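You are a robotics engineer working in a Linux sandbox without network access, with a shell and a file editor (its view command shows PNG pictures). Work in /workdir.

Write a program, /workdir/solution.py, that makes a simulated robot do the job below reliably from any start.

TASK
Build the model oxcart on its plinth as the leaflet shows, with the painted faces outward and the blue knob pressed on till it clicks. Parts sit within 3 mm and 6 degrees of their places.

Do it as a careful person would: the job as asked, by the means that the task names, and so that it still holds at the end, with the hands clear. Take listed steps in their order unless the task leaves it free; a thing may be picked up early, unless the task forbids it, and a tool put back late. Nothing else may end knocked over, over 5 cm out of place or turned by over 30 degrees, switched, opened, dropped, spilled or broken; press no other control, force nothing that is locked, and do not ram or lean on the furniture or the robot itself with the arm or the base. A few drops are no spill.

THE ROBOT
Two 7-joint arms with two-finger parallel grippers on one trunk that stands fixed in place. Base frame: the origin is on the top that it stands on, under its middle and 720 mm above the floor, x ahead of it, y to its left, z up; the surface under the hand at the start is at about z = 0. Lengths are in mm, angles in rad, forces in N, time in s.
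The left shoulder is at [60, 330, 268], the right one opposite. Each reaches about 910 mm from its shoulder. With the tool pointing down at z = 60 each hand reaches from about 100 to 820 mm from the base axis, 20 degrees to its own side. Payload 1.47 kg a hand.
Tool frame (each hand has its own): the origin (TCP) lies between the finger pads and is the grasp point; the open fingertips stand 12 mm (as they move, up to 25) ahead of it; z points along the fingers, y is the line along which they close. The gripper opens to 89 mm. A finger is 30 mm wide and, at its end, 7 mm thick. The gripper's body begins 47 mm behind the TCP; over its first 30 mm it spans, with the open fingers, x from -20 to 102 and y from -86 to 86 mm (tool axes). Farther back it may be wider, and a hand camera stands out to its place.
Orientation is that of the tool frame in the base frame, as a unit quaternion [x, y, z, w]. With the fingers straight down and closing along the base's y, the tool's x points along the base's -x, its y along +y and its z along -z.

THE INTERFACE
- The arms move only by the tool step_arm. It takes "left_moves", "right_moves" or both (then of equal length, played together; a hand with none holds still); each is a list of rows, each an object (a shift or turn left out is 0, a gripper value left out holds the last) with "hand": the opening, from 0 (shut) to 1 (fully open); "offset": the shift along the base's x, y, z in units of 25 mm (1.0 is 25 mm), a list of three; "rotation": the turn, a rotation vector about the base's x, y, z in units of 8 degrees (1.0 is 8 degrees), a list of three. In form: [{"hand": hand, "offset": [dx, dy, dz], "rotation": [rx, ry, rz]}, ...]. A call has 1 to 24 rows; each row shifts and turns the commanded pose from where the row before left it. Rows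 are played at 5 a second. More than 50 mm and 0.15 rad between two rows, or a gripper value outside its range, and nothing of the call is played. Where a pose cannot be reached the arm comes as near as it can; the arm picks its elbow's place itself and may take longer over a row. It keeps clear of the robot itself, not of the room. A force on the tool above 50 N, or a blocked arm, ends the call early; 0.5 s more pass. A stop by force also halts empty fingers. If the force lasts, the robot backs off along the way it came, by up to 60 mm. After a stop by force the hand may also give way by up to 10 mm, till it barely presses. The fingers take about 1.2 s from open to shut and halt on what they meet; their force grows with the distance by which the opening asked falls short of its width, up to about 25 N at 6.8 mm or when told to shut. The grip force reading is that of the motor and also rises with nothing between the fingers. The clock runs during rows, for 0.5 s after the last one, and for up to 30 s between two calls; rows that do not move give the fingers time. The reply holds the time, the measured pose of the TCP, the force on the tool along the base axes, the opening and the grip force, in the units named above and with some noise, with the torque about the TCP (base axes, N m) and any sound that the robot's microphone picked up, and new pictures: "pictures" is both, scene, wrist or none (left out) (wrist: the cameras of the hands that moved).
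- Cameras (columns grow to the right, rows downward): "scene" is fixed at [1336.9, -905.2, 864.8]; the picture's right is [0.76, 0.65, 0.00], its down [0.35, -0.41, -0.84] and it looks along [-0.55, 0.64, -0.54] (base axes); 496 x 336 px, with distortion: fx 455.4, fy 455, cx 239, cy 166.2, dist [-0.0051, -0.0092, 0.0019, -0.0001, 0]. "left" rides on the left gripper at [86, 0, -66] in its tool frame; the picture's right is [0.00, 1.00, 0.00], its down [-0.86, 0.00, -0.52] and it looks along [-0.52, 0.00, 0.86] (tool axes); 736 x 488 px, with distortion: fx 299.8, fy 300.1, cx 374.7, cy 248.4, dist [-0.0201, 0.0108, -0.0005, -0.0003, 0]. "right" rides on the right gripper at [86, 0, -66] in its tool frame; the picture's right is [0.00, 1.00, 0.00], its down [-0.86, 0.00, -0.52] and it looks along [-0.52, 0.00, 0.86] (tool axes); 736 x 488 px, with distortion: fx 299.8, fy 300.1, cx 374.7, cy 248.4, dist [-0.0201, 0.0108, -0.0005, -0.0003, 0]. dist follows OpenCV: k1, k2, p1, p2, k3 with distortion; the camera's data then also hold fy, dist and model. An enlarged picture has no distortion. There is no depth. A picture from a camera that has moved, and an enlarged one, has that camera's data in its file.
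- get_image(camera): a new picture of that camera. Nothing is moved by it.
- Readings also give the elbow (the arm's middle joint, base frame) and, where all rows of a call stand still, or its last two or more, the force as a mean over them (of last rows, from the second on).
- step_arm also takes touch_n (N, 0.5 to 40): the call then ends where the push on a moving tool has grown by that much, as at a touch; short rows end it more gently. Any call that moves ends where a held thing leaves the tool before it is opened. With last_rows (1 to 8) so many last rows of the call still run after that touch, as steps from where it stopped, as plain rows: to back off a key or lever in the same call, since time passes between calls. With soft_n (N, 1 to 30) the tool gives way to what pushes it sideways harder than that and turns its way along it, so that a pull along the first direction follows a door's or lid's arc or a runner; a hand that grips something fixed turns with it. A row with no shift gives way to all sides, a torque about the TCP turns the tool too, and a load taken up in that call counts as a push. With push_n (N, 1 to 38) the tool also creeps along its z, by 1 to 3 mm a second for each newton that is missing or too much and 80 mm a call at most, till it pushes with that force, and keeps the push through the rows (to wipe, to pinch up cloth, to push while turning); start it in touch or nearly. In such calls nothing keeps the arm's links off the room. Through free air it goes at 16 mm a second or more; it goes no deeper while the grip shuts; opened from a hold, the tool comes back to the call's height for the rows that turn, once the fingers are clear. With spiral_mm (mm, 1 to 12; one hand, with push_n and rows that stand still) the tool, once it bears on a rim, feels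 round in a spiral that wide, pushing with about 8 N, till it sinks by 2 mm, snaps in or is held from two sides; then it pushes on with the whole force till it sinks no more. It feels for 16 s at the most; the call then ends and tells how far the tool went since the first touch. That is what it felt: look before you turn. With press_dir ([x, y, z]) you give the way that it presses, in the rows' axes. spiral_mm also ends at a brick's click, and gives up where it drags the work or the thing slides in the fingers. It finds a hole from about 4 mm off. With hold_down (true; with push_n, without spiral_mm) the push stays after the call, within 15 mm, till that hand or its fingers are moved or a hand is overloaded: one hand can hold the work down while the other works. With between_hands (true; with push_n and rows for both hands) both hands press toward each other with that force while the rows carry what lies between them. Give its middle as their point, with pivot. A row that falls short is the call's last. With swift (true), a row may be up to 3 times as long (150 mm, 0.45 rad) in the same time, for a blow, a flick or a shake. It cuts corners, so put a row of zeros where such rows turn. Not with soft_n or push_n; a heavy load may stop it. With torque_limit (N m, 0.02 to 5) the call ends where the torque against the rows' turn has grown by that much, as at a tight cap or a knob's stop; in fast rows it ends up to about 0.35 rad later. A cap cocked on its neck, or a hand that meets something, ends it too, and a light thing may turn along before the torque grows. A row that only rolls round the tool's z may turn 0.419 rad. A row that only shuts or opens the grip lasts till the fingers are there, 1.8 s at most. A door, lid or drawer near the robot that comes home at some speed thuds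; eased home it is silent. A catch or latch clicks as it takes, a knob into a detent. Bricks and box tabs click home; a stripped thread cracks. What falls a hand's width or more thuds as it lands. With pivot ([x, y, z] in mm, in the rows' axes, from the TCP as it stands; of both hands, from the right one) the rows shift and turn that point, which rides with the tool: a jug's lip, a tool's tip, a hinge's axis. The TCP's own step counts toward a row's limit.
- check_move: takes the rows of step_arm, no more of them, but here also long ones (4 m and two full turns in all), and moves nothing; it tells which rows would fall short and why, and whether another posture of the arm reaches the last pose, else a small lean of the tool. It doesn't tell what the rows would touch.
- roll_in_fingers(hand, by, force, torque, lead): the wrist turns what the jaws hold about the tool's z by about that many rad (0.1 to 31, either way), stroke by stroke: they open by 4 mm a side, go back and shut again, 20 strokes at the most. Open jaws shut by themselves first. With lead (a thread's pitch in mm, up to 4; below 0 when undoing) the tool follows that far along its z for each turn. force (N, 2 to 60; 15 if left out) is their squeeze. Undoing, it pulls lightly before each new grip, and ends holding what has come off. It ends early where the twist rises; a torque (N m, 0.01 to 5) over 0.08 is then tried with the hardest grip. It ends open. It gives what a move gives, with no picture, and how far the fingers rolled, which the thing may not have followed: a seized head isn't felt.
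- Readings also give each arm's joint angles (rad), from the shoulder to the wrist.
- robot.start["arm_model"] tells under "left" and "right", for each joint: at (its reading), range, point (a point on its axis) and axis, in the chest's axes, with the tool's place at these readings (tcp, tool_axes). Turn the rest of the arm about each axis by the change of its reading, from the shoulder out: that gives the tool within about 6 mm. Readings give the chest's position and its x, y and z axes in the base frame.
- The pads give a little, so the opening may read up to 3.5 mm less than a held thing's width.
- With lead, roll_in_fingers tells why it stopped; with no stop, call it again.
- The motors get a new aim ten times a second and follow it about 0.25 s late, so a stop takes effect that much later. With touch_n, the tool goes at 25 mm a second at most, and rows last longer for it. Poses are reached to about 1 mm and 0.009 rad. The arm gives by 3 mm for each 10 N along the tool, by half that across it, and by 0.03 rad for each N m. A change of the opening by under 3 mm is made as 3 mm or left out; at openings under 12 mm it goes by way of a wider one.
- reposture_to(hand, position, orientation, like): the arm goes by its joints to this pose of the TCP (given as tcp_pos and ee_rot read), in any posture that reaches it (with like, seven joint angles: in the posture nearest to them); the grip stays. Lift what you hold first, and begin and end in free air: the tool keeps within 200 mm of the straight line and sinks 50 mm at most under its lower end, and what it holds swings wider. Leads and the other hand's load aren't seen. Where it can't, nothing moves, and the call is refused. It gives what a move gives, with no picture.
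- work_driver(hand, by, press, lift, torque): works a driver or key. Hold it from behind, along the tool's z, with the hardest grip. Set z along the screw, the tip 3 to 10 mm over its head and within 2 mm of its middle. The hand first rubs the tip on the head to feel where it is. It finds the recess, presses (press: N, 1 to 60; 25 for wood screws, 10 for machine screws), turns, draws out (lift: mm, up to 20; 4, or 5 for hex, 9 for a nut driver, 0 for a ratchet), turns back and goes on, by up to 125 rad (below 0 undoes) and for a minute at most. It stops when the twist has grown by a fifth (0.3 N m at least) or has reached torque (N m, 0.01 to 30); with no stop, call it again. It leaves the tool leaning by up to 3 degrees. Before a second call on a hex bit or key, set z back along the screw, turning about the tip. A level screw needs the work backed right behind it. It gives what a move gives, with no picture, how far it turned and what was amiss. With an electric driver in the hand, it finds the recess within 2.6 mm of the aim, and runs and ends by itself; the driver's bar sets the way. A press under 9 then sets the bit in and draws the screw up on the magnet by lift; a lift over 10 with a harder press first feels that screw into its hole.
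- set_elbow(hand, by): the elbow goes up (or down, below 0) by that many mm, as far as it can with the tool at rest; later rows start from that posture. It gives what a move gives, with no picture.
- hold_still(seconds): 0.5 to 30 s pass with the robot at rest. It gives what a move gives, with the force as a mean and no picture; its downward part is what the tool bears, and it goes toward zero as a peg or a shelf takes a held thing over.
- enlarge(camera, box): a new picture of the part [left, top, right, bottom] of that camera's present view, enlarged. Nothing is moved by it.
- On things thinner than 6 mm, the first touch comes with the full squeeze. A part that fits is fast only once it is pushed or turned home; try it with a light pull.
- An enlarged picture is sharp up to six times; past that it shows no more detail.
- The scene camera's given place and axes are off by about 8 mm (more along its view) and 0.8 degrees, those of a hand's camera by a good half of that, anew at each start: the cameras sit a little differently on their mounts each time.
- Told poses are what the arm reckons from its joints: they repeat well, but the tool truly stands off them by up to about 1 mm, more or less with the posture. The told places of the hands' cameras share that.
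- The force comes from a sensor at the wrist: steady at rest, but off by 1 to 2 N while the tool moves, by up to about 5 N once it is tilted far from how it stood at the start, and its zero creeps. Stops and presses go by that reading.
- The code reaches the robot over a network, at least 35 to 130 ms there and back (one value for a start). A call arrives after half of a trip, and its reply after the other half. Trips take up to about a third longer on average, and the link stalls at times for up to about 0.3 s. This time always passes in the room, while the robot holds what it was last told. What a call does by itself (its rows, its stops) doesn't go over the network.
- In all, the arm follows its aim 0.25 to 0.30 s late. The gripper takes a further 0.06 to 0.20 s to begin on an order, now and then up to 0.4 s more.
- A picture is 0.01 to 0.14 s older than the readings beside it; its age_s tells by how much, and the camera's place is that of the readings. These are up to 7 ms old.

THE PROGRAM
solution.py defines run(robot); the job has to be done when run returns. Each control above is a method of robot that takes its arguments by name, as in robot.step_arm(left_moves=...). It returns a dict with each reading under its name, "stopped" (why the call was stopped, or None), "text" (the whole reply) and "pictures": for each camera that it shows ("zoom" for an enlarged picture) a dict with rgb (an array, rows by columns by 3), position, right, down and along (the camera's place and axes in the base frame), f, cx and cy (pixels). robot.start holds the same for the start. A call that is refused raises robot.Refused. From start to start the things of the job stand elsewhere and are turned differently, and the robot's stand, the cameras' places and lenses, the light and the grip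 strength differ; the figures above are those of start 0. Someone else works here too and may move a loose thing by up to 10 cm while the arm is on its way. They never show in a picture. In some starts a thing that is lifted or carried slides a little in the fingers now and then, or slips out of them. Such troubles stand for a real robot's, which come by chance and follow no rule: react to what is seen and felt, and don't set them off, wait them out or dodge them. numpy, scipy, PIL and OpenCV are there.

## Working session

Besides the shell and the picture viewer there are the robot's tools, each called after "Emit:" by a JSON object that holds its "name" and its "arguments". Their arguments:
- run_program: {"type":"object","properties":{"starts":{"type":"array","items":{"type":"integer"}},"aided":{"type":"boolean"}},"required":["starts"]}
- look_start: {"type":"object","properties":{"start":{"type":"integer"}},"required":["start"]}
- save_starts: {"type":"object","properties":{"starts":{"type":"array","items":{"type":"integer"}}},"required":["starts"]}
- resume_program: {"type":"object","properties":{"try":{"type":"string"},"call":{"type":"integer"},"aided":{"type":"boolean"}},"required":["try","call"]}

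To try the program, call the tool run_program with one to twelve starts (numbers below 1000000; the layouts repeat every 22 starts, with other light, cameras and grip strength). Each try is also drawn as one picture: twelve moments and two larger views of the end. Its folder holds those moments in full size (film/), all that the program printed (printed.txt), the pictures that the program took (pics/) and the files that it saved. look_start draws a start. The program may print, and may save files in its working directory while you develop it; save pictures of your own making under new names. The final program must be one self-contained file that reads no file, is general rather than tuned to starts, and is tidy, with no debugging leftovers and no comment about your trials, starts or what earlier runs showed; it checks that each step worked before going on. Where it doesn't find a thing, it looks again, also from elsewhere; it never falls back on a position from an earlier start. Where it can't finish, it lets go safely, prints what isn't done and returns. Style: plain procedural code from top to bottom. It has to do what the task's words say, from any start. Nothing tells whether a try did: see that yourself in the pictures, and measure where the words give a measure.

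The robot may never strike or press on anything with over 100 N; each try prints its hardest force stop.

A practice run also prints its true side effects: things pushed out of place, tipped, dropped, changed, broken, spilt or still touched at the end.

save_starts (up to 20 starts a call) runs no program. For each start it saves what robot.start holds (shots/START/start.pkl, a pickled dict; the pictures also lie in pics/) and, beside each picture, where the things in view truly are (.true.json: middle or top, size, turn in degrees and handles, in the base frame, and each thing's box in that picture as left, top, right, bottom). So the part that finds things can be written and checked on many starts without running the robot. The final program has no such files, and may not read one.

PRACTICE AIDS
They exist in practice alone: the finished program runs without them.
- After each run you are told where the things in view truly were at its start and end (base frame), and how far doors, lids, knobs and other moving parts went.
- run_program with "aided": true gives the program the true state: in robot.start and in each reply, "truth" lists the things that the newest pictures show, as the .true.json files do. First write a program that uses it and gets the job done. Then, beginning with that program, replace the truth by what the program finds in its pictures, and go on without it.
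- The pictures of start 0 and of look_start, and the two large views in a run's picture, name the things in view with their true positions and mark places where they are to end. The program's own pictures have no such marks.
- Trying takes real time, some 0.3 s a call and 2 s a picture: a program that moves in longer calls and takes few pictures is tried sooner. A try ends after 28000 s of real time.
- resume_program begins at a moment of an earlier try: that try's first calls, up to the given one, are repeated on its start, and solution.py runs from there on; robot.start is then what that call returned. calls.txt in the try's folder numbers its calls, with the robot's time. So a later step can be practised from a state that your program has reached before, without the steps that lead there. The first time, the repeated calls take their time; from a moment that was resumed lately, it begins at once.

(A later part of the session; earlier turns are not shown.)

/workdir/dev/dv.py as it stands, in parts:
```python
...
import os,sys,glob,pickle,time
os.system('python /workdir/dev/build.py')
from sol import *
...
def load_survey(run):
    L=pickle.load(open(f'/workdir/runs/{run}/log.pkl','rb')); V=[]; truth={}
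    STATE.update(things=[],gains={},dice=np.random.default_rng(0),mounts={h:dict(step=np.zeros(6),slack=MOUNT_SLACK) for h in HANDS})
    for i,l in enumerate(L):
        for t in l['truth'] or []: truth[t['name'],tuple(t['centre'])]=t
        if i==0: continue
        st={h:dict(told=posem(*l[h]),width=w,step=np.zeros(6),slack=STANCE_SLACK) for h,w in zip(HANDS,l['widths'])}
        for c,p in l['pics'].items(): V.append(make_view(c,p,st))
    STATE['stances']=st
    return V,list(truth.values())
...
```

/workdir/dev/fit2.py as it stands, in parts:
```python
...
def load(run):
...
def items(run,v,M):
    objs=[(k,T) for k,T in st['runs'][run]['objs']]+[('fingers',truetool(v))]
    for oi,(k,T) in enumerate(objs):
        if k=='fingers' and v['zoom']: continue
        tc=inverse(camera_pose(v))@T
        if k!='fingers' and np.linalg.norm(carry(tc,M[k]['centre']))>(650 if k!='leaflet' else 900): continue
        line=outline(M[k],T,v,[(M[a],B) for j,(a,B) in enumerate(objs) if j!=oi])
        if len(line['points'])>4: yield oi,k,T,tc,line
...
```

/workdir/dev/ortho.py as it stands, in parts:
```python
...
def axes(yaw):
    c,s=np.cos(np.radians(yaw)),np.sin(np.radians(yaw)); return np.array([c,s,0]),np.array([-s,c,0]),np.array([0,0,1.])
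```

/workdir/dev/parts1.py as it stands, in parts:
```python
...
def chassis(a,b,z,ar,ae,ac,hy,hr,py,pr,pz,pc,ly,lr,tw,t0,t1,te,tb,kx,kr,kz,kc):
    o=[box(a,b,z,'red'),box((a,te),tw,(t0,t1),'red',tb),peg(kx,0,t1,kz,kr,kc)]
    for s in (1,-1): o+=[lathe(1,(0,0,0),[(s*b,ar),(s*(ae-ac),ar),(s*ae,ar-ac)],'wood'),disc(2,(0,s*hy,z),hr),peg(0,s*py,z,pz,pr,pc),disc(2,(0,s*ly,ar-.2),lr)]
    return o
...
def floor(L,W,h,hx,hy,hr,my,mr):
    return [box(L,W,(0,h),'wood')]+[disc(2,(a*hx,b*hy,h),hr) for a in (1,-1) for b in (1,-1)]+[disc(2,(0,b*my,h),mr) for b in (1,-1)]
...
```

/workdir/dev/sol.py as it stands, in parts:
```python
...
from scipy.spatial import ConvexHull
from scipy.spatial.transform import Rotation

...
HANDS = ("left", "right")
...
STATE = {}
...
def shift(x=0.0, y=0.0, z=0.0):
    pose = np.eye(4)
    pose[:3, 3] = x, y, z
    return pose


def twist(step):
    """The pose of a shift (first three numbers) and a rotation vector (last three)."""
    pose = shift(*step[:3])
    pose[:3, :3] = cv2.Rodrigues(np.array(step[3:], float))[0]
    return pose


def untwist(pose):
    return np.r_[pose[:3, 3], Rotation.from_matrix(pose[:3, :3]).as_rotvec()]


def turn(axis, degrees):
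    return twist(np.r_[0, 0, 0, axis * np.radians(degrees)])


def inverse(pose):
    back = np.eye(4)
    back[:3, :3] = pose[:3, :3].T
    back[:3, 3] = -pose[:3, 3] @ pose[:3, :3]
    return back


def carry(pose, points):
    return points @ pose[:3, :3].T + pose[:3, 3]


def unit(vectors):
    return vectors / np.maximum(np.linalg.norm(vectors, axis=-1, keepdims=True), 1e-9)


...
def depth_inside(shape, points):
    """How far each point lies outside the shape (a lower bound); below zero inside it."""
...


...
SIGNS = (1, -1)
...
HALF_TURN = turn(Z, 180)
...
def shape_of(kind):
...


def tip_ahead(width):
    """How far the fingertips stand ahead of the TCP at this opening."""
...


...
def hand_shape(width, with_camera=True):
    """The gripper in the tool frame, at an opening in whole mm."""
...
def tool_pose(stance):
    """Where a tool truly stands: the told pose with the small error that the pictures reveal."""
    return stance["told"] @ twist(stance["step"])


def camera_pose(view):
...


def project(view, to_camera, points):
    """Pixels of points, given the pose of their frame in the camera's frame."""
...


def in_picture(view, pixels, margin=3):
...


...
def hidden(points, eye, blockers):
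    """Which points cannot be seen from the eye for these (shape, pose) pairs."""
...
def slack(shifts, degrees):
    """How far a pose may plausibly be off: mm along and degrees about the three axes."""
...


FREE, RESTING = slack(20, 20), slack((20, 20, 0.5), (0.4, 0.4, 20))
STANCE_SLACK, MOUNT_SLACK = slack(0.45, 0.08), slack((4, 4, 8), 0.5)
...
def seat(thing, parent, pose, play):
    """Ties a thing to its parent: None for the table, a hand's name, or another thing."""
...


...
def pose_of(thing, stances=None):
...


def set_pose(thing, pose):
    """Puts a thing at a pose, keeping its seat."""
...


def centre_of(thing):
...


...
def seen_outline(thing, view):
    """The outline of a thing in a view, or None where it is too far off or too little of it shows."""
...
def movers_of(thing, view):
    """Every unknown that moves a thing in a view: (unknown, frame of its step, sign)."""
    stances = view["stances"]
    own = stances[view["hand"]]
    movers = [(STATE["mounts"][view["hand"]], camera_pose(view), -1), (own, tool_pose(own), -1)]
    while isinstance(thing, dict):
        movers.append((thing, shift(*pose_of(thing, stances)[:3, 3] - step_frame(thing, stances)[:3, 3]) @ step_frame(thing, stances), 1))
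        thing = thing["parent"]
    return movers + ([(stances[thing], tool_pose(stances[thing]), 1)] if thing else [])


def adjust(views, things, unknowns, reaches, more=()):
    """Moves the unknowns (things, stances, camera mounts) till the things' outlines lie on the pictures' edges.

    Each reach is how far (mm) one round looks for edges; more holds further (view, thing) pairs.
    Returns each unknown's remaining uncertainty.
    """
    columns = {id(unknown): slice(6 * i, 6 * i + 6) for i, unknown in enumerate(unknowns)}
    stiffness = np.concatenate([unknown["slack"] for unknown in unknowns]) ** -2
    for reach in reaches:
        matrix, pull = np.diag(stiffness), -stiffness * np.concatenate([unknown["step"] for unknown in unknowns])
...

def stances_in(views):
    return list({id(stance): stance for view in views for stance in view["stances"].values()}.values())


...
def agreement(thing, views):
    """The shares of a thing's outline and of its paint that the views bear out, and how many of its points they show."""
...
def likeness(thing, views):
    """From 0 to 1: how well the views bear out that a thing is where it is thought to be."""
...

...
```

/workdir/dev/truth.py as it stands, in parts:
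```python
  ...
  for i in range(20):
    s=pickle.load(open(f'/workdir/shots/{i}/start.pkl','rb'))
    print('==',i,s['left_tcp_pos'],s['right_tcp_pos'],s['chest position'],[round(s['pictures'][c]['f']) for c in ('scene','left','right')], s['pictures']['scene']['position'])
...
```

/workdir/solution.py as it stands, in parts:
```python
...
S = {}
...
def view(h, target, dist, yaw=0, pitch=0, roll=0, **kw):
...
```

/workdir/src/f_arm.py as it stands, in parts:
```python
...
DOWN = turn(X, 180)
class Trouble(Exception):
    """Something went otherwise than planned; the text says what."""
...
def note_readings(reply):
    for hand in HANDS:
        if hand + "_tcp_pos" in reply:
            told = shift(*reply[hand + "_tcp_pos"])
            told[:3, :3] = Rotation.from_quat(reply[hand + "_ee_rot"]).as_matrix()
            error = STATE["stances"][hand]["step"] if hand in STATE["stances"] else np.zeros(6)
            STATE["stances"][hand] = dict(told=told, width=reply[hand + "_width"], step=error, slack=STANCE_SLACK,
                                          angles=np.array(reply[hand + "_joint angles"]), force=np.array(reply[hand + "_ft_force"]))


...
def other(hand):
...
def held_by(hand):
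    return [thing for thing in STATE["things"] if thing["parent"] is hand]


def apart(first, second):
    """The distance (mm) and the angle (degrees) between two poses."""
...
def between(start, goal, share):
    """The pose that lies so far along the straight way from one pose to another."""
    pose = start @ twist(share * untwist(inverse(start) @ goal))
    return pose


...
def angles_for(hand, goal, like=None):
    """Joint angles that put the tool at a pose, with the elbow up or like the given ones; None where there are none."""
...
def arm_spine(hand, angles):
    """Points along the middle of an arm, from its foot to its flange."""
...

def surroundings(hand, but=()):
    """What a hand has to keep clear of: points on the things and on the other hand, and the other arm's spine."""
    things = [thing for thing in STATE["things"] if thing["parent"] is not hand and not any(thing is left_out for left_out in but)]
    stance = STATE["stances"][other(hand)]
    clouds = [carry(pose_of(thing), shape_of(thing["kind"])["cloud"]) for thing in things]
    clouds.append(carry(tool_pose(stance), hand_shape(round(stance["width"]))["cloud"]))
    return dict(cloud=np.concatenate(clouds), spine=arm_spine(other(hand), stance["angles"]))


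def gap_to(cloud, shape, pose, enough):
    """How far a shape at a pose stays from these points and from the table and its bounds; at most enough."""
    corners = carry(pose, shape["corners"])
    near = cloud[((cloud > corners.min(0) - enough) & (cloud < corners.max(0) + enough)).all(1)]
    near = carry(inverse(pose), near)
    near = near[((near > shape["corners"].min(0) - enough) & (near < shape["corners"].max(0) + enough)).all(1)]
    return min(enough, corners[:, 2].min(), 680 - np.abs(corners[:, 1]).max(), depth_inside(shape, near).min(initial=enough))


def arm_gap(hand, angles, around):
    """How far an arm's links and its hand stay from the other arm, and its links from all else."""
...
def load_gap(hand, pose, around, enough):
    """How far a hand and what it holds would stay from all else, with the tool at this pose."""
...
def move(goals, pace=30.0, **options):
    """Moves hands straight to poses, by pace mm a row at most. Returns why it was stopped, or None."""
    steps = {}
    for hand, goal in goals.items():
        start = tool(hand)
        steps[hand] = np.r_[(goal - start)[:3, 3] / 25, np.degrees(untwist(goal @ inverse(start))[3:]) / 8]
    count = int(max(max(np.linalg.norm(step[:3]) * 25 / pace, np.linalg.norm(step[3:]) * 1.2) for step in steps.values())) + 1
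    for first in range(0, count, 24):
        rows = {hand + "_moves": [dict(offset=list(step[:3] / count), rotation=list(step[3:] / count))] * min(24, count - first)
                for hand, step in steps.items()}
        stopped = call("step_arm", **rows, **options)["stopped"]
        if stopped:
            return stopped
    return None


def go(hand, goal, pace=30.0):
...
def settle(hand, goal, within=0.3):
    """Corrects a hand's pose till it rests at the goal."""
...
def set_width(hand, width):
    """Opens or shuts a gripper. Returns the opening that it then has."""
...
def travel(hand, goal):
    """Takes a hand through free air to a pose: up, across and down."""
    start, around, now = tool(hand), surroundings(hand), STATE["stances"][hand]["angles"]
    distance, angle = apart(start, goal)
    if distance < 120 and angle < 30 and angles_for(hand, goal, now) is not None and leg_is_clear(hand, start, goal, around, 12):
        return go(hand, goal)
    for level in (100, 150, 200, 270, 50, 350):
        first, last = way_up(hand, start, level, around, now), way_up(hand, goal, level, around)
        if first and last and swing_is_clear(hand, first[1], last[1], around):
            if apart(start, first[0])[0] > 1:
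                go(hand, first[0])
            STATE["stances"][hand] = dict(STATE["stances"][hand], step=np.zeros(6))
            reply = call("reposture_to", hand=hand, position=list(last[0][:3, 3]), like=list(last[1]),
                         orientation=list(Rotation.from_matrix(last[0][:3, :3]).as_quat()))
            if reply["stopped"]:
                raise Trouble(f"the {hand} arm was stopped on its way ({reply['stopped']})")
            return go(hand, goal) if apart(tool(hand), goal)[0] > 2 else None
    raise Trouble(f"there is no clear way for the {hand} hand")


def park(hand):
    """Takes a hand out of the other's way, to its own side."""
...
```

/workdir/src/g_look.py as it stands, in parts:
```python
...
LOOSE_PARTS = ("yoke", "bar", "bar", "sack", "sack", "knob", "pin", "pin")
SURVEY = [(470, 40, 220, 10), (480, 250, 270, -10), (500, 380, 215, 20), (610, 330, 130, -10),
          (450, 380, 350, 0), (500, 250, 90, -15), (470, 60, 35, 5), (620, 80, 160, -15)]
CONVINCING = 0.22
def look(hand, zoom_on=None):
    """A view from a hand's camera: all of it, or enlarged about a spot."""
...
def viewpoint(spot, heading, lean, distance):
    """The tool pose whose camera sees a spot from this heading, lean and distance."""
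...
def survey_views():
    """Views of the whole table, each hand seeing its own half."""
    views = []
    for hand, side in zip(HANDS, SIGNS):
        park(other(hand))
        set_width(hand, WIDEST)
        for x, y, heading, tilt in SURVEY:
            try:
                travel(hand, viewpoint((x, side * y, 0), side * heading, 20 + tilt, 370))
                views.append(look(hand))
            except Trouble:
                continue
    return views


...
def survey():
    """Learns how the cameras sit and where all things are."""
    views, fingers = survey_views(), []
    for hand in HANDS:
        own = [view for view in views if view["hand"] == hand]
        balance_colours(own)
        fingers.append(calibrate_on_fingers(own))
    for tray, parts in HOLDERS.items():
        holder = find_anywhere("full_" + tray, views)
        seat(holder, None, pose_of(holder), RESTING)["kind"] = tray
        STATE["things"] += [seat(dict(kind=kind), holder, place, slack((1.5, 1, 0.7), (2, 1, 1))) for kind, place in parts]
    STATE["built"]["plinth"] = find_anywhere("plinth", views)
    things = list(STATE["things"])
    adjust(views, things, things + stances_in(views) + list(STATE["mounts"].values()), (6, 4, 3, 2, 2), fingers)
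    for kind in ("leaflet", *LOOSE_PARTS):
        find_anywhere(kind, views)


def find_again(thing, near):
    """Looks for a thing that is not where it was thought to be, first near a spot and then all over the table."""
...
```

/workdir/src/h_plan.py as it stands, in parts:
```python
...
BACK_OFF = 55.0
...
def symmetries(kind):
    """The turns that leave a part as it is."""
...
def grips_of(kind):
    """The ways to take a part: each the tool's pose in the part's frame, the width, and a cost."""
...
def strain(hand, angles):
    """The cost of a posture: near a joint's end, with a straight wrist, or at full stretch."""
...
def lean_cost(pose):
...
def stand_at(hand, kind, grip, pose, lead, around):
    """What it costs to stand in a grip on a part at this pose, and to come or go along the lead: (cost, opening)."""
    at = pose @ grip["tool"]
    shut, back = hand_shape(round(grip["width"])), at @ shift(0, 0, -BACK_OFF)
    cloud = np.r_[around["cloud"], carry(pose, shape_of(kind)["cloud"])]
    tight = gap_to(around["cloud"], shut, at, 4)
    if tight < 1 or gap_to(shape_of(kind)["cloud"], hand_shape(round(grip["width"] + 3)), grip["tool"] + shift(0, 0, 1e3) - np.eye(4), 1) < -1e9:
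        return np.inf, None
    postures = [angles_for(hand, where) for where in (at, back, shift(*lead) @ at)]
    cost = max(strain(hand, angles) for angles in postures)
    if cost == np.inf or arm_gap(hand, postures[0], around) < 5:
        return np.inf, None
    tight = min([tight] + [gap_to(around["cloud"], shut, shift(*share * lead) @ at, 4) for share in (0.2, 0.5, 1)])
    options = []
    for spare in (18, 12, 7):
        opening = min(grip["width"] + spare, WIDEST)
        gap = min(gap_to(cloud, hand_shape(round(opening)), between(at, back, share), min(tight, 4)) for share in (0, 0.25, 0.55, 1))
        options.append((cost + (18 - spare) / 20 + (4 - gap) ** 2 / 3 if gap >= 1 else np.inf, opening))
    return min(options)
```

```bash
cd /workdir; export OMP_NUM_THREADS=1; python - <<'E'
p='src/a_geometry.py'; s=open(p).read()
s=s.replace('from scipy.spatial.transform','from scipy.spatial.distance import cdist\nfrom scipy.spatial.transform')
open(p,'w').write(s)
p='src/c_vision.py'; s=open(p).read()
s=s.replace('twist(stance["step"])','twist(stance["error"]["step"])')
open(p,'w').write(s)
p='src/d_fit.py'; s=open(p).read()
s=s.replace('(own, tool_pose(own), -1)]','(own["error"], tool_pose(own), -1)]').replace('[(stances[thing], tool_pose','[(stances[thing]["error"], tool_pose')
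s=s.replace('''def stances_in(views):
    return list({id(stance): stance for view in views for stance in view["stances"].values()}.values())
''','''def errors_in(views):
    """The errors of the told tool poses that bear on these views, each once."""
    return list({id(stance["error"]): stance["error"] for view in views for stance in view["stances"].values()}.values())
''').replace('(things, stances, camera mounts)','(things, tool errors, camera mounts)')
open(p,'w').write(s)
p='src/f_arm.py'; s=open(p).read()
s=s.replace('''            error = STATE["stances"][hand]["step"] if hand in STATE["stances"] else np.zeros(6)
            STATE["stances"][hand] = dict(told=told, width=reply[hand + "_width"], step=error, slack=STANCE_SLACK,
''','''            STATE["stances"][hand] = dict(told=told, width=reply[hand + "_width"], error=STATE["errors"][hand],
''')
s=s.replace('''            STATE["stances"][hand] = dict(STATE["stances"][hand], step=np.zeros(6))
''','''            STATE["errors"][hand] = dict(step=np.zeros(6), slack=STANCE_SLACK)
''')
s=s.replace('''    pose = start @ twist(share * untwist(inverse(start) @ goal))
    return pose
''','''    return start @ twist(share * untwist(inverse(start) @ goal))
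''')
s=s.replace('thing["parent"] is hand]','thing["parent"] == hand]').replace('thing["parent"] is not hand and','thing["parent"] != hand and')
open(p,'w').write(s)
p='src/g_look.py'; s=open(p).read()
s=s.replace('stances_in(','errors_in(')
open(p,'w').write(s)
p='src/h_plan.py'; s=open(p).read()
i=s.index('    if tight < 1 or gap_to('); j=s.index('\n',i)
s=s[:i]+'    if tight < 1:'+s[j:]
s+='''

def best_stand(hand, kind, grip, poses, lead, around, limit):
    """Of a part's equal poses, the one where a grip stands best, if it costs less than the limit."""
    best = dict(cost=limit, pose=None)
    for pose in sorted(poses, key=lambda pose: lean_cost(pose @ grip["tool"])):
        cost = lean_cost(pose @ grip["tool"]) + max(pose[1, 3] * (-1 if hand == "left" else 1) + 50, 0) / 400
        if cost < best["cost"] - 0.1:
            further, opening = stand_at(hand, kind, grip, pose, lead, around)
            best = dict(cost=cost + further, pose=pose, opening=opening) if cost + further < best["cost"] else best
    return best


def fits(kind, grip):
    """Whether the hand keeps clear of the very part that it takes in this grip."""
    if "fits" not in grip:
        grip["fits"] = depth_inside(hand_shape(round(grip["width"] + 3)), carry(inverse(grip["tool"]), shape_of(kind)["cloud"])).min() > 0.2
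    return grip["fits"]


def equal_poses(kind, pose):
    return [pose @ symmetry for symmetry in symmetries(kind)]


def plan_fetch(things, goals, lead, limit=22):
    """The best thing, hand and grip for taking one of the things to one of the goal poses; None if there is none."""
    options, best = [], None
    for thing in things:
        starts = equal_poses(thing["kind"], pose_of(thing))
        ups = [np.array([pose[2, :3] for pose in poses]) for poses in (starts, goals)]
        for grip in grips_of(thing["kind"]):
            leans = [(np.arccos(np.clip(-(up @ grip["tool"][:3, 2]).min(), -1, 1)) / 0.6) ** 2 for up in ups]
            if leans[0] < 4.5 and leans[1] < 8:
                options.append((grip["cost"] + sum(leans), leans[1], thing, starts, grip))
    around = {(hand, id(thing)): surroundings(hand, [thing], False) for hand in HANDS for thing in things}
    for bound, later, thing, starts, grip in sorted(options, key=lambda option: option[0]):
        if bound > limit - 0.2:
            break
        for hand in HANDS if fits(thing["kind"], grip) else ():
            near = around[hand, id(thing)]
            take = best_stand(hand, thing["kind"], grip, starts, 40 * Z, near, limit - grip["cost"] - later)
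            if take["pose"] is not None:
                leave = best_stand(hand, thing["kind"], grip, goals, lead, near, limit - grip["cost"] - take["cost"])
                if leave["pose"] is not None:
                    limit = grip["cost"] + take["cost"] + leave["cost"]
                    best = dict(thing=thing, hand=hand, opening=take["opening"], width=grip["width"], cost=limit,
                                tool=inverse(pose_of(thing)) @ take["pose"] @ grip["tool"])
    return best
'''
open(p,'w').write(s)
p='src/f_arm.py'; s=open(p).read()
i=s.index('def surroundings('); j=s.index('def gap_to(')
s=s[:i]+'''def surroundings(hand, but=(), with_other_arm=True):
    """What a hand has to keep clear of: points on the things and on the other hand, and the other arm's spine."""
    things = [thing for thing in STATE["things"] if thing["parent"] != hand and not any(thing is left_out for left_out in but)]
    stance = STATE["stances"][other(hand)]
    clouds = [carry(pose_of(thing), shape_of(thing["kind"])["cloud"]) for thing in things]
    clouds += [carry(tool_pose(stance), hand_shape(round(stance["width"]))["cloud"])] * with_other_arm
    return dict(cloud=np.concatenate([np.zeros((0, 3)), *clouds]), spine=arm_spine(other(hand), stance["angles"])[:None if with_other_arm else 6])


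'''+s[j:]
open(p,'w').write(s)
E
cat > src/i_job.py <<'E'


# ---------------------------------------------------------------- taking and placing parts

# The leaflet's steps: the part's name, its kind, what it sits on, and its pose there.
STEPS = [("chassis", "chassis", "plinth", shift(-50, 0, 72))]
for kind_, parent_, ends_, place_ in (
        ("wheel", "chassis", ("left", "right"), shift(0, 66, 0)), ("pin", "chassis", ("left", "right"), shift(0, 87, -11.5)),
        ("floor", "chassis", ("",), shift(0, 0, 11)), ("side", "floor", ("left", "right"), shift(0, 44.5, 10)),
        ("gate", "floor", ("front", "rear"), shift(62, 0, 10) @ turn(Z, -90)), ("sack", "floor", ("front", "rear"), shift(27.7, 0, 10)),
        ("bar", "floor", ("front", "rear"), shift(62, 0, 67.3)), ("yoke", "chassis", ("",), shift(176.1, 0, 3)),
        ("knob", "chassis", ("",), shift(176.1, 0, 24.6))):
    STEPS += [(f"{end} {kind_}".strip(), kind_, parent_, way @ place_) for end, way in zip(ends_, (np.eye(4), HALF_TURN))]
# From a part's place to where it just comes free, in its own axes.
ENTRY = dict(chassis=12 * Z, wheel=44.6 * Y, pin=19.5 * Z, floor=9.6 * Z, side=9.5 * Z, gate=57 * Z, sack=57 * Z, bar=12.2 * Z,
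             yoke=18 * Z, knob=11.5 * Z)
# How loosely a part sits in its place.
PLAY = dict(chassis=slack(0.3, (0.5, 0.3, 0.4)), wheel=slack((0.3, 1.5, 0.3), 1), pin=slack((0.3, 0.3, 0.5), 1), floor=slack(0.3, (0.3, 1, 0.3)),
            side=slack(0.3, (1, 0.2, 0.2)), gate=slack(0.6, 0.7), sack=slack((2, 2, 0.3), 0.5), bar=slack(0.5, 0.4),
            yoke=slack(0.4, (2, 1, 3)), knob=slack((0.3, 0.3, 3), 1))
IN_HAND = slack((2, 0.3, 2), (0.6, 4, 0.6))


def family_of(thing):
    """A thing with all that it sits on and all that sits on these."""
    def root(member):
        return root(member["parent"]) if isinstance(member["parent"], dict) else member
    return [member for member in STATE["things"] if root(member) is root(thing)]


def refit(views, things, reaches=(5, 3, 2, 1.5, 1)):
    adjust(views, things, things + errors_in(views), reaches)


def loose_parts(kind):
    return [thing for thing in STATE["things"] if thing["kind"] == kind and not any(thing is built for built in STATE["built"].values())]


def lose(thing, why):
    """Notes that a thing has to be looked for again."""
    pose = pose_of(thing)
    seat(thing, None, pose, FREE)["lost"] = True
    raise Trouble(f"the {thing['kind']} {why}")


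def check_hold(hand):
    for thing in held_by(hand):
        if STATE["stances"][hand]["width"] < max(thing["width"] - 6, 1.5):
            lose(thing, "slipped out of the fingers")


def take(plan):
    """Picks a part up and lifts it clear."""
    hand, thing = plan["hand"], plan["thing"]
    park(other(hand))
    set_width(hand, max(plan["opening"], 60))
    travel(hand, pose_of(thing) @ plan["tool"] @ shift(0, 0, -BACK_OFF))
    views = [look(hand)]
    refit(views, family_of(thing))
    if likeness(thing, views) < CONVINCING:
        lose(thing, "is not where it was")
    set_width(hand, plan["opening"])
    goal = pose_of(thing) @ plan["tool"]
    go(hand, goal @ shift(0, 0, -30), 12)
    settle(hand, goal @ shift(0, 0, -30), 0.6)
    if move({hand: goal}, 3, touch_n=6) and apart(tool(hand), goal)[0] > 2.5:
        go(hand, goal @ shift(0, 0, -BACK_OFF), 12)
        lose(thing, "could not be reached")
    width = set_width(hand, 0)
    if not max(plan["width"] - 7, 1.5) < width < plan["width"] + 4:
        set_width(hand, plan["opening"])
        go(hand, goal @ shift(0, 0, -BACK_OFF), 12)
        lose(thing, "did not come between the fingers")
    slid = untwist(inverse(tool(hand)) @ goal) * (1, 0, 1, 0, 1, 0)
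    seat(thing, hand, twist(slid) @ inverse(plan["tool"]), IN_HAND)["width"] = plan["width"]
    go(hand, shift(0, 0, 40) @ tool(hand), 6)
    check_hold(hand)


def measure(hand, thing, watched):
    """Fits the cart and the part in the hand to new pictures, by the other hand's camera too if that one watches."""
    views = [look(hand)] + [look(other(hand), pose_of(thing)[:3, 3]) for _ in range(watched)]
    check_hold(hand)
    refit(views, list(STATE["built"].values()) + [thing])
    return views


def insert(hand, thing, name, parent, place):
    """Carries the part in a hand to its place on the cart and pushes it home."""
    kind = thing["kind"]
    lead = (pose_of(parent) @ place)[:3, :3] @ ENTRY[kind]
    grip = dict(tool=inverse(pose_of(thing)) @ tool(hand), width=thing["width"])
    stand = best_stand(hand, kind, grip, equal_poses(kind, pose_of(parent) @ place), lead + 20 * unit(lead), surroundings(hand), 25)
    if stand["pose"] is None:
        raise Trouble(f"the {kind} cannot be set in with this grip")
    place = inverse(pose_of(parent)) @ stand["pose"]
    depth = np.linalg.norm(lead)

    def aim(short):
        return pose_of(parent) @ place @ shift(*short * unit(ENTRY[kind])) @ inverse(pose_of(thing)) @ tool(hand)

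    travel(hand, aim(depth + 20))
    measure(hand, thing, False)
    for attempt in range(3):
        go(hand, aim(depth + 4), 8)
        settle(hand, aim(depth + 4))
        for _ in range(3):
            measure(hand, thing, False)
            if max(apart(tool(hand), aim(depth + 4))) < 0.35:
                break
            settle(hand, aim(depth + 4), 0.2)
        move({hand: aim(-1.0 if kind != "wheel" else 0.0)}, 1.5, touch_n=4)
        call("hold_still", seconds=0.5)
        left = (tool(hand) - aim(0))[:3, 3] @ unit(lead)
        if left < 1.5:
            break
        measure(hand, thing, False)
    last = pose_of(thing)
    set_width(hand, stand["opening"])
    set_pose(seat(thing, parent, place, slack(3, 4)), last)
    go(hand, tool(hand) @ shift(0, 0, -BACK_OFF), 10)
    set_width(hand, 60)
    confirm(hand, thing, name, parent, place)


def confirm(hand, thing, name, parent, place):
    """Checks in a new picture that a part sits in its place, and counts it as built."""
    views = [look(hand)]
    refit(views, list(STATE["built"].values()) + [thing])
    distance, angle = apart(pose_of(thing), pose_of(parent) @ place)
    if likeness(thing, views) < CONVINCING or distance > 2.5 or angle > 5:
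        lose(thing, "does not sit in its place")
    thing["slack"] = PLAY[thing["kind"]]
    STATE["built"][name] = thing


def build(name, kind, parent, place):
    """One step of the leaflet, with all that may have to be done over again."""
    trouble = None
    for _ in range(2):
        try:
            for thing in [thing for thing in STATE["things"] if thing.get("lost")]:
                find_again(thing, centre_of(thing))
            goal = pose_of(parent) @ place
            if kind == "floor":
                return lay_floor(loose_parts(kind)[0], parent, place)
            if not any(held_by(hand) for hand in HANDS):
                lead = goal[:3, :3] @ ENTRY[kind]
                plan = plan_fetch(loose_parts(kind), equal_poses(kind, goal), lead + 20 * unit(lead))
                if plan is None:
                    raise Trouble(f"there is no grip on the {kind}")
                take(plan)
            hand = next(hand for hand in HANDS if held_by(hand))
            return insert(hand, held_by(hand)[0], name, parent, place)
        except Trouble as new_trouble:
            trouble = new_trouble
    raise trouble
E
cat > src/j_floor.py <<'E'


# ---------------------------------------------------------------- the floor, which is too wide for one hand

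def floor_hands(pose, spare):
    """Both hands with shut fingers at the two ends of the floor, the left one at the end that its x axis points to."""
    at_end = shift(83 + spare, 0, 4.5) @ turn(Y, 3) @ turn(Z, -90) @ DOWN @ shift(0, 0, -tip_ahead(0))
    return dict(left=pose @ at_end, right=pose @ HALF_TURN @ at_end)


def drag_floor(floor):
    """Draws the floor away from its tray's rim with a fingertip, to make room for a hand behind it."""
    hand, tray = "left", floor["parent"]
    park(other(hand))
    for attempt in range(4):
        pose = pose_of(floor)
        press = pose @ shift(20 + 8 * attempt, 0, 10) @ turn(Z, -90) @ DOWN @ shift(0, 0, -tip_ahead(0))
        set_width(hand, 0)
        travel(hand, shift(0, 0, 45) @ press)
        views = [look(hand)]
        refit(views, family_of(floor), (8, 5, 3, 2, 1.5))
        if likeness(floor, views) < CONVINCING:
            lose(floor, "is not where it was")
        way = 25 - (inverse(pose_of(tray)) @ pose_of(floor))[0, 3]
        if way < 3:
            return
        press = pose_of(floor) @ inverse(pose) @ press
        go(hand, shift(0, 0, 4) @ press, 12)
        move({hand: shift(0, 0, -4) @ press}, 1, touch_n=3)
        go(hand, shift(0, 0, -1.5) @ tool(hand))
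        move({hand: shift(*way * pose_of(tray)[:3, 0]) @ tool(hand)}, 3)
        go(hand, shift(0, 0, 45) @ tool(hand), 12)
        set_pose(floor, shift(*way * pose_of(tray)[:3, 0]) @ pose_of(floor))["slack"] = slack((30, 5, 0.5), (0.4, 0.4, 5))
    raise Trouble("the floor does not come away from the tray's rim")


def carry_floor(floor, goal, pace):
    """Moves the floor to a pose between both hands."""
    start = pose_of(floor)
    pieces = int(apart(start, goal)[1] / 10) + 1
    for piece in range(1, pieces + 1):
        change = between(start, goal, piece / pieces) @ inverse(pose_of(floor))
        if move({hand: change @ tool(hand) for hand in HANDS}, pace):
            raise Trouble("the floor was stopped on its way")


def lay_floor(floor, chassis, place):
    """Takes the floor between the backs of both hands' fingers and sets it on the chassis."""
    drag_floor(floor)
    for hand in HANDS:
        set_width(hand, 0)
        travel(hand, shift(0, 0, 40) @ floor_hands(pose_of(floor), 2)[hand])
    refit([look(hand) for hand in HANDS], family_of(floor))
    pose = pose_of(floor)
    move(floor_hands(shift(0, 0, 12) @ pose, 2), 10)
    if move(floor_hands(pose, 2), 2, touch_n=5):
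        raise Trouble("the fingers do not get down beside the floor")
    call("hold_still", seconds=0.5)
    zero = {hand: STATE["stances"][hand]["force"] for hand in HANDS}

    def squeeze():
        call("hold_still", seconds=0.5)
        return sum(side * (STATE["stances"][hand]["force"] - zero[hand]) @ pose_of(floor)[:3, 0] for hand, side in zip(HANDS, SIGNS)) / 2

    for _ in range(8):
        missing = 13 - squeeze()
        if missing < 2:
            break
        move({hand: shift(*-side * min(missing / 6, 2) * pose[:3, 0]) @ tool(hand) for hand, side in zip(HANDS, SIGNS)}, 1)
    pose = shift(*((tool("left") + tool("right"))[:3, 3] / 2 - pose[:3, 3]) @ pose[:3, 0] * pose[:3, 0]) @ pose
    seat(floor, "left", inverse(tool("left")) @ pose, slack((2, 1, 2), (1, 2, 1)))["width"] = 0
    place = min(equal_poses("floor", place), key=lambda equal: apart(pose, pose_of(chassis) @ equal)[1])
    carry_floor(floor, shift(0, 0, 20) @ pose, 5)
    carry_floor(floor, shift(0, 0, 150 - pose[2, 3]) @ pose, 15)
    carry_floor(floor, pose_of(chassis) @ place @ shift(0, 0, 67), 15)
    for height in (16, 13, 13, 6, 0.5):
        if height > 10 or height > 5:
            refit([look(hand) for hand in HANDS], list(STATE["built"].values()) + [floor])
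        carry_floor(floor, pose_of(chassis) @ place @ shift(0, 0, height), 8 if height > 10 else 2)
        squeeze()
    pose = pose_of(floor)
    move({hand: shift(*side * 6 * pose[:3, 0]) @ tool(hand) for hand, side in zip(HANDS, SIGNS)}, 2)
    set_pose(seat(floor, chassis, place, slack(3, 4)), pose)
    move({hand: shift(0, 0, 70) @ tool(hand) for hand in HANDS}, 15)
    confirm("left", floor, "floor", chassis, place)
    if (pose_of(chassis)[:3, 0] @ pose_of(floor)[:3, 0]) < 0:
        floor["seat"] = floor["seat"] @ HALF_TURN
E
cat > src/z_run.py <<'E'


# ---------------------------------------------------------------- the job

def begin(robot):
    chest = shift(*robot.start["chest position"])
    chest[:3, :3] = np.transpose(robot.start["chest axes"])
    STATE.update(robot=robot, arms=robot.start["arm_model"], chest=chest, things=[], built={}, stances={}, gains={},
                 dice=np.random.default_rng(0), mounts={hand: dict(step=np.zeros(6), slack=MOUNT_SLACK) for hand in HANDS},
                 errors={hand: dict(step=np.zeros(6), slack=STANCE_SLACK) for hand in HANDS})
    note_readings(robot.start)


def run(robot):
    begin(robot)
    try:
        survey()
        for name, kind, parent, place in STEPS:
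            if name not in STATE["built"]:
                build(name, kind, STATE["built"][parent], place)
    except Trouble as trouble:
        print("Not done:", trouble)
E
cat > dev/wrap.py <<'E'


# ================================================================ dev wrapper
import pickle, time, zlib, base64, traceback, os
np.set_printoptions(precision=2, suppress=True, linewidth=200)
DEV = dict(n=0, replies=[], t0=time.process_time(), draw=True, out='.', truth={})
def log(*a):
    DEV.setdefault('f', None)
    if DEV['f'] is None: DEV['f'] = open(DEV['out'] + '/log.txt', 'w')
    print(*a, file=DEV['f'], flush=True)
def deg(s): return np.array(s) * [1, 1, 1, 57.3, 57.3, 57.3]
def brief(P): return np.r_[P[:3, 3], np.degrees(np.arctan2(P[1, 0], P[0, 0])), np.degrees(np.arccos(np.clip(abs(P[2, 2]), 0, 1)))].round(1)
_call = call
def call(control, **kw):
    r = _call(control, **kw); DEV['n'] += 1
    DEV['replies'].append((control, {k: ({c: {a: b for a, b in p.items() if a != 'rgb'} for c, p in v.items()} if k == 'pictures' and v else v) for k, v in r.items()}))
    for t in r.get('truth') or []: DEV['truth'][t['name'], DEV['n']] = t
    if control in ('step_arm', 'reposture_to', 'hold_still'):
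        hs = [h for h in HANDS if h + '_moves' in kw or kw.get('hand') == h] or DEV.get('last', HANDS); DEV['last'] = hs
        s = ' '.join(f"{h[0]}{brief(tool(h))} w{STATE['stances'][h]['width']:.1f} F{STATE['stances'][h]['force'].round(1)}" for h in hs)
        rows = kw.get(hs[0] + '_moves', [])
        log(f"   {DEV['n']} {control[:4]}{len(rows) or ''}", *[f'{k}={v}' for k, v in kw.items() if k.endswith(('_n', '_mm'))], s, r['stopped'] or '', *[l for l in r['text'].split('\n') if 'sound' in l.lower() or 'heard' in l.lower()])
    return r
_make_view = make_view
def make_view(*a):
    v = _make_view(*a); v['n'] = DEV['n']; return v
def overlay(v, things, tag=''):
    if not DEV['draw']: return
    im = np.clip(v['rgb'] * 1.15, 0, 255).astype(np.uint8)
    for t in things:
        line = seen_outline(t, v)
        if line is None: continue
        for p in project(v, inverse(camera_pose(v)) @ pose_of(t, v['stances']), line['points']):
            cv2.circle(im, tuple((p * 16).round().astype(int)), 10, (0, 255, 0) if isinstance(t['parent'], str) else (0, 255, 255), -1, cv2.LINE_AA, 4)
    cv2.putText(im, f"{v['n']} {tag}", (3, 15), 0, 0.55, (255, 255, 0)); cv2.imwrite(f"{DEV['out']}/o{v['n']:04d}.jpg", im[..., ::-1], [1, 88])
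_refit = refit
def refit(views, things, *a):
    before = [pose_of(t) for t in things]
    _refit(views, things, *a)
    for v in views: overlay(v, things, DEV.get('step', ''))
    log('  fit', [v['n'] for v in views], *[f"{t['kind']}{deg(untwist(inverse(b) @ pose_of(t))).round(1)}{np.array(agreement(t, views))}" for t, b in zip(things, before) if t is things[-1] or t is things[0] or t is DEV.get('target')])
_search = search
def search(kind, views, *a):
    f = _search(kind, views, *a); log(' search', kind, len(views), *[f'{s:.2f}{brief(pose_of(t)).round()}' for s, t in f[:3]], 'cpu %.0f' % (time.process_time() - DEV['t0']))
    return f
_take = take
def take(plan):
    DEV['target'] = plan['thing']
    log(' take', plan['hand'], brief(pose_of(plan['thing'])), 'tool', brief(pose_of(plan['thing']) @ plan['tool']), 'cost %.2f' % plan['cost'], 'open', plan['opening'], 'cpu %.0f' % (time.process_time() - DEV['t0']))
    return _take(plan)
_confirm = confirm
def confirm(hand, thing, name, parent, place):
    try: return _confirm(hand, thing, name, parent, place)
    finally: log(' confirm', name, deg(untwist(inverse(pose_of(parent) @ place) @ pose_of(thing))))
def _init(self, *a):
    Exception.__init__(self, *a); log(' TROUBLE', DEV['n'], *a); DEV.setdefault('troubles', []).append(f"{DEV['n']}:{str(a[0])[:60]}")
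Trouble.__init__ = _init
def snapshot(name):
    pickle.dump((DEV['n'], {k: v for k, v in STATE.items() if k != 'robot'}), open(f"{DEV['out']}/s_{name.replace(' ', '_')}.pkl", 'wb'))
_build = build
def build(name, *a):
    if name == DEV.get('until'): raise SystemExit
    DEV['step'] = name; log('==', name, 'call', DEV['n'], 'cpu %.0f' % (time.process_time() - DEV['t0'])); snapshot(name)
    return _build(name, *a)
_survey = survey
def survey():
    if 'resume' in DEV:
        DEV['n'], state = pickle.loads(zlib.decompress(base64.b64decode(DEV['resume']))); STATE.update(state); return
    _survey()
    log(' mounts', *[deg(STATE['mounts'][h]['step']) for h in HANDS])
_run = run
def run(robot):
    try: _run(robot)
    except SystemExit: pass
    except Exception: log(traceback.format_exc()); print(traceback.format_exc()[-600:])
    finally:
        pickle.dump((DEV['n'] - len(DEV['replies']), {k: v for k, v in robot.start.items() if k != 'pictures'}, DEV['replies'], DEV.get('resume')), open(DEV['out'] + '/replies.pkl', 'wb'))
        print('built', len(STATE['built']) - 1, 'calls', DEV['n'], 'cpu %.0f' % (time.process_time() - DEV['t0']), *DEV.get('troubles', [])[:8], sep=' ')
E
cat > dev/build.py <<'E'
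"""build.py [dev [until=NAME] [resume=RUN:step] [extra=FILE]] | final"""
import glob,sys,zlib,base64,pickle
src=''.join(open(f).read() for f in sorted(glob.glob('/workdir/src/[a-z]_*.py')))
open('/workdir/dev/sol.py','w').write(src)
dev=src+open('/workdir/dev/wrap.py').read()
open('/workdir/dev/soldev.py','w').write(dev)
if len(sys.argv)>1:
    o=dict(a.split('=') for a in sys.argv[2:])
    if 'until' in o: dev+=f"DEV['until']={o['until'].replace('_',' ')!r}\n"
    if 'resume' in o:
        r,s=o['resume'].split(':'); b=open(glob.glob(f'/workdir/runs/{r}*/s_{s}.pkl')[0],'rb').read()
        dev+=f"DEV['resume']={base64.b64encode(zlib.compress(b))!r}\n"; print('resume at call',pickle.loads(b)[0])
    if 'extra' in o: dev+=open(o['extra']).read()
    open('/workdir/solution.py','w').write(dev if sys.argv[1]=='dev' else src)
E
python - <<'E'
p='/workdir/dev/dv.py'; s=open(p).read()
s=s.replace("step=np.zeros(6),slack=STANCE_SLACK) for h,w","error=dict(step=np.zeros(6),slack=STANCE_SLACK)) for h,w")
open(p,'w').write(s)
E
cat > dev/fake.py <<'E'
"""kinematic stand-in robot for dry runs of the motion code"""
import os; os.system('python /workdir/dev/build.py')
import soldev as S, pickle, numpy as np
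from scipy.spatial.transform import Rotation as R
class Fake:
    class Refused(Exception): pass
    def __init__(s,i):
        s.start=pickle.load(open(f'/workdir/shots/{i}/start.pkl','rb')); s.r={k:v for k,v in s.start.items()}; s.r['text']=''
    def pose(s,h):
        T=S.shift(*s.r[h+'_tcp_pos']); T[:3,:3]=R.from_quat(s.r[h+'_ee_rot']).as_matrix(); return T
    def put(s,h,T,q):
        s.r[h+'_tcp_pos']=list(T[:3,3]); s.r[h+'_ee_rot']=list(R.from_matrix(T[:3,:3]).as_quat())
        a=S.angles_for(h,T,np.array(q)); 
        if a is None: print('NO IK',h,T[:3,3])
        else: s.r[h+'_joint angles']=list(a)
    def step_arm(s,**k):
        for h in S.HANDS:
            for row in k.get(h+'_moves',[]):
                T=s.pose(h); T[:3,3]+=25*np.array(row.get('offset',[0,0,0])); T[:3,:3]=R.from_rotvec(np.radians(8)*np.array(row.get('rotation',[0,0,0]))).as_matrix()@T[:3,:3]
                s.put(h,T,s.r[h+'_joint angles'])
                if 'hand' in row: s.r[h+'_width']=max(row['hand']*88.8,S.DEV.get('w',0) if row['hand']==0 else 0)
        return dict(s.r)
    def reposture_to(s,hand,position,orientation,like):
        T=S.shift(*position); T[:3,:3]=R.from_quat(orientation).as_matrix(); s.put(hand,T,like); return dict(s.r)
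    def hold_still(s,seconds): return dict(s.r)
    def get_image(s,camera): return dict(s.r)
E
cat > dev/t13.py <<'E'
from fake import *
import time
r=Fake(0); S.DEV['out']='/tmp'; S.begin(r); t=time.time(); V=S.survey_views(); print(len(V),time.time()-t)
E
cd dev; python t13.py; grep -v hold /tmp/log.txt | cut -c1-110 | head -40
```

```text
14 0.6803836822509766
   1 repo r[ 330. -500.  300.   90.    0.] w88.8 F[0. 0. 0.] 
   2 repo l[ 401.9  -17.1  270.4 -140.    10. ] w88.8 F[0. 0. 0.] 
   5 repo l[480.  259.  284.4 -90.   10. ] w88.8 F[0. 0. 0.] 
   8 repo l[ 389.9  302.9  250.8 -145.    20. ] w88.8 F[0. 0. 0.] 
   11 repo l[615.8 323.1 284.4 130.   10. ] w88.8 F[0. 0. 0.] 
   14 repo l[489.9 373.  281.7 -10.    0. ] w88.8 F[0. 0. 0.] 
   17 repo l[500.  216.3 282.6  90.   15. ] w88.8 F[0. 0. 0.] 
   20 repo l[523.2  97.3 277.1  35.    5. ] w88.8 F[0. 0. 0.] 
 TROUBLE 22 there is no clear way for the left hand
   23 repo l[330. 500. 300. -90.   0.] w88.8 F[0. 0. 0.] 
   24 repo r[401.9  17.1 270.4 140.   10. ] w88.8 F[0. 0. 0.] 
   27 repo r[ 480.  -259.   284.4   90.    10. ] w88.8 F[0. 0. 0.] 
   30 repo r[ 389.9 -302.9  250.8  145.    20. ] w88.8 F[0. 0. 0.] 
   33 repo r[ 615.8 -323.1  284.4 -130.    10. ] w88.8 F[0. 0. 0.] 
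   36 repo r[ 489.9 -373.   281.7   10.     0. ] w88.8 F[0. 0. 0.] 
   39 repo r[ 500.  -216.3  282.6  -90.    15. ] w88.8 F[0. 0. 0.] 
   42 repo r[523.2 -97.3 277.1 -35.    5. ] w88.8 F[0. 0. 0.] 
 TROUBLE 44 there is no clear way for the right hand
```

```bash
cd /workdir/dev; export OMP_NUM_THREADS=1; cat > t14.py <<'E'
from fake import *
from soldev import *
import itertools
r=Fake(0); DEV['out']='/tmp'; begin(r); park('right'); around=surroundings('left')
add=seat(dict(kind='leaflet'),None,shift(300,0,0),FREE); STATE['things'].append(add); around=surroundings('left')
G=np.mgrid[250:720:20,-530:531:20,20:21].reshape(3,-1).T.astype(float); G=G[(G[:,0]>290)|(abs(G[:,1])>220)]
pic=r.start['pictures']['left']; v0=make_view('left',pic,STATE['stances'])
C=[]
for x,y,hd,ln in itertools.product((380,460,540,620),(0,80,160,240,320,400),range(0,360,45),(5,20,35)):
    P=viewpoint((x,y,0),hd,ln,370); a=angles_for('left',P)
    if a is None or strain('left',a)>0 or load_gap('left',P,around,60)<60 or arm_gap('left',a,around)<40: continue
    cam=P@v0['on_tool']; px=project(v0,inverse(cam),G); d=np.linalg.norm(G-cam[:3,3],axis=1)
    ok=in_picture(v0,px,25)&(carry(inverse(cam),G)[:,2]>50)&(d<540)&~hidden(G,cam[:3,3],[(hand_shape(89,False),P)])&(px[:,1]<420)
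    u=(cam[:3,3]-G)/d[:,None]; w=ok*(370/d)**2
    mir=np.array([np.argmin(np.linalg.norm(G-g*[1,-1,1],axis=1)) for g in G]) if not C else mir
    I=w[:,None,None]*(np.eye(3)-u[:,:,None]*u[:,None]); M=np.diag([1,-1,1])
    C.append(((x,y,hd,ln),I+M@I[mir]@M,ok*1+ok[mir],a))
def val(I): return np.minimum(np.log(np.linalg.eigvalsh(I)[:,0]+.03),0).mean()
print(len(C)); sel=[]
for it in range(24):
    if len(sel)==8: sel.pop(0)
    base=sum(c[1] for c in sel); sel.append(max(C,key=lambda c:val(base+c[1])))
sel.sort(key=lambda c:c[3][6]); print([c[0] for c in sel],val(sum(c[1] for c in sel)),np.percentile(sum(c[2] for c in sel),[0,5,50]))
E
python t14.py
```

```text
431
[(460, 320, 225, 35), (380, 80, 270, 35), (620, 240, 0, 20), (620, 240, 0, 20), (540, 400, 90, 20), (540, 400, 90, 20), (540, 240, 135, 35), (380, 400, 180, 35)] -0.004108051131284388 [3. 4. 6.]
```

```bash
cd /workdir; export OMP_NUM_THREADS=1; python - <<'E'
p='src/g_look.py'; s=open(p).read()
i=s.index('SURVEY = '); j=s.index('CONVINCING')
s=s[:i]+'''# Views of the left half of the table: the spot looked at, the heading from which, and the lean.
SURVEY = [(380, 400, 180, 35), (540, 240, 135, 35), (540, 400, 90, 20), (520, 40, 45, 20),
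          (620, 240, 0, 20), (470, 300, 315, 10), (380, 80, 270, 35), (460, 320, 225, 35)]
'''+s[j:]
s=s.replace('for x, y, heading, tilt in SURVEY','for x, y, heading, lean in SURVEY').replace('20 + tilt, 370','lean, 370')
open(p,'w').write(s)
E
cd dev; python t13.py; grep -v hold /tmp/log.txt | cut -c1-110 | head -9; python build.py dev until=left_side
```

```text
16 0.4948296546936035
   1 repo r[ 330. -500.  300.   90.    0.] w88.8 F[0. 0. 0.] 
   2 repo l[267.9 400.  261.6 180.   15. ] w88.8 F[0. 0. 0.] 
   5 repo l[460.8 319.2 261.6 135.   15. ] w88.8 F[0. 0. 0.] 
   8 repo l[540.  440.5 281.7  90.    0. ] w88.8 F[0. 0. 0.] 
   11 repo l[548.7  68.7 281.7  45.    0. ] w88.8 F[0. 0. 0.] 
   14 repo l[660.5 240.  281.7   0.    0. ] w88.8 F[0. 0. 0.] 
   17 repo l[463.6 306.4 284.4 -45.   10. ] w88.8 F[0. 0. 0.] 
   20 repo l[380.  -32.1 261.6 -90.   15. ] w88.8 F[0. 0. 0.] 
   23 repo l[ 380.8  240.8  261.6 -135.    15. ] w88.8 F[0. 0. 0.] 
```

Emit:
{"name": "run_program", "arguments": {"starts": [0]}}

```text
start 0: the program ran to its end; ended at 339 s after 259 calls; force stops 0; side effects: none; picture: runs/010_start0/film.png
truly, at the start (base frame, mm): dark plinth middle [472.0, -18.0, 37.0], turned 88.0 degrees; red chassis middle [488.0, -289.0, 40.0], turned 92.0 degrees; painted wheel middle [513.0, -373.0, 63.0], turned -178.0 degrees; brass linchpin middle [664.0, -118.0, 21.0], turned -145.0 degrees; painted wheel middle [507.0, -202.0, 63.0], turned 2.0 degrees; brass linchpin middle [678.0, -12.0, 21.0], turned -22.0 degrees; cart floor middle [447.0, 161.0, 21.0], turned 90.0 degrees; painted cart side middle [450.0, 268.0, 50.0], turned -90.0 degrees; painted cart side middle [450.0, 313.0, 50.0], turned 90.0 degrees; painted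 end gate middle [414.0, 363.0, 37.0], turned -180.0 degrees; painted end gate middle [514.0, 364.0, 37.0], turned -180.0 degrees; little coffee sack middle [454.0, 473.0, 37.0], turned -59.0 degrees; little coffee sack middle [603.0, 411.0, 40.0], turned -154.0 degrees; yellow tie bar middle [561.0, 186.0, 14.0], turned 90.0 degrees; yellow tie bar middle [603.0, 186.0, 14.0], turned 90.0 degrees; green yoke middle [648.0, 186.0, 20.0], turned 90.0 degrees
truly, at the end (base frame, mm): dark plinth middle [471.0, -23.0, 37.0], turned 89.0 degrees; red chassis middle [509.0, -24.0, 85.0], turned 89.0 degrees; painted wheel middle [513.0, -373.0, 63.0], turned -178.0 degrees; brass linchpin middle [664.0, -118.0, 21.0], turned -145.0 degrees; painted wheel middle [377.0, 111.0, 50.0], turned -16.0 degrees; brass linchpin middle [678.0, -12.0, 21.0], turned -22.0 degrees; cart floor middle [450.0, 155.0, 21.0], turned 85.0 degrees; painted cart side middle [450.0, 268.0, 50.0], turned -90.0 degrees; painted cart side middle [449.0, 313.0, 50.0], turned 90.0 degrees; painted end gate middle [414.0, 364.0, 37.0], turned -180.0 degrees; painted end gate middle [514.0, 364.0, 37.0], turned -180.0 degrees; little coffee sack middle [454.0, 473.0, 37.0], turned -59.0 degrees; little coffee sack middle [603.0, 411.0, 40.0], turned -154.0 degrees; yellow tie bar middle [561.0, 186.0, 14.0], turned 90.0 degrees; yellow tie bar middle [603.0, 186.0, 14.0], turned 90.0 degrees; green yoke middle [648.0, 186.0, 20.0], turned 90.0 degrees
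f}{brief(pose_of(t)).round()}' for s, t in f[:3]], 'cpu %.0f' % (time.process_time() - DEV['t0']))
  File "solution.py", line 712, in search
    for _, pose, grounded, near in rough_guesses(kind, scenes, area, rests_of(kind), anyhow)[:8]:
                                   ~~~~~~~~~~~~~^^^^^^^^^^^^^^^^^^^^^^^^^^^^^^^^^^^^^^^^^^^^
  File "solution.py", line 690, in rough_guesses
    starts += [(shift(*spot - shape["centre"]), np.ones(6), 1000)] * anyhow
              ~~~~~~~~~~~~~~~~~~~~~~~~~~~~~~~~~~~~~~~~~~~~~~~~~~~~~^~~~~~~~
TypeError: can't multiply sequence by non-int of type 'numpy.bool'

built 1 calls 259 cpu 91 240:the wheel does not sit in its place
```

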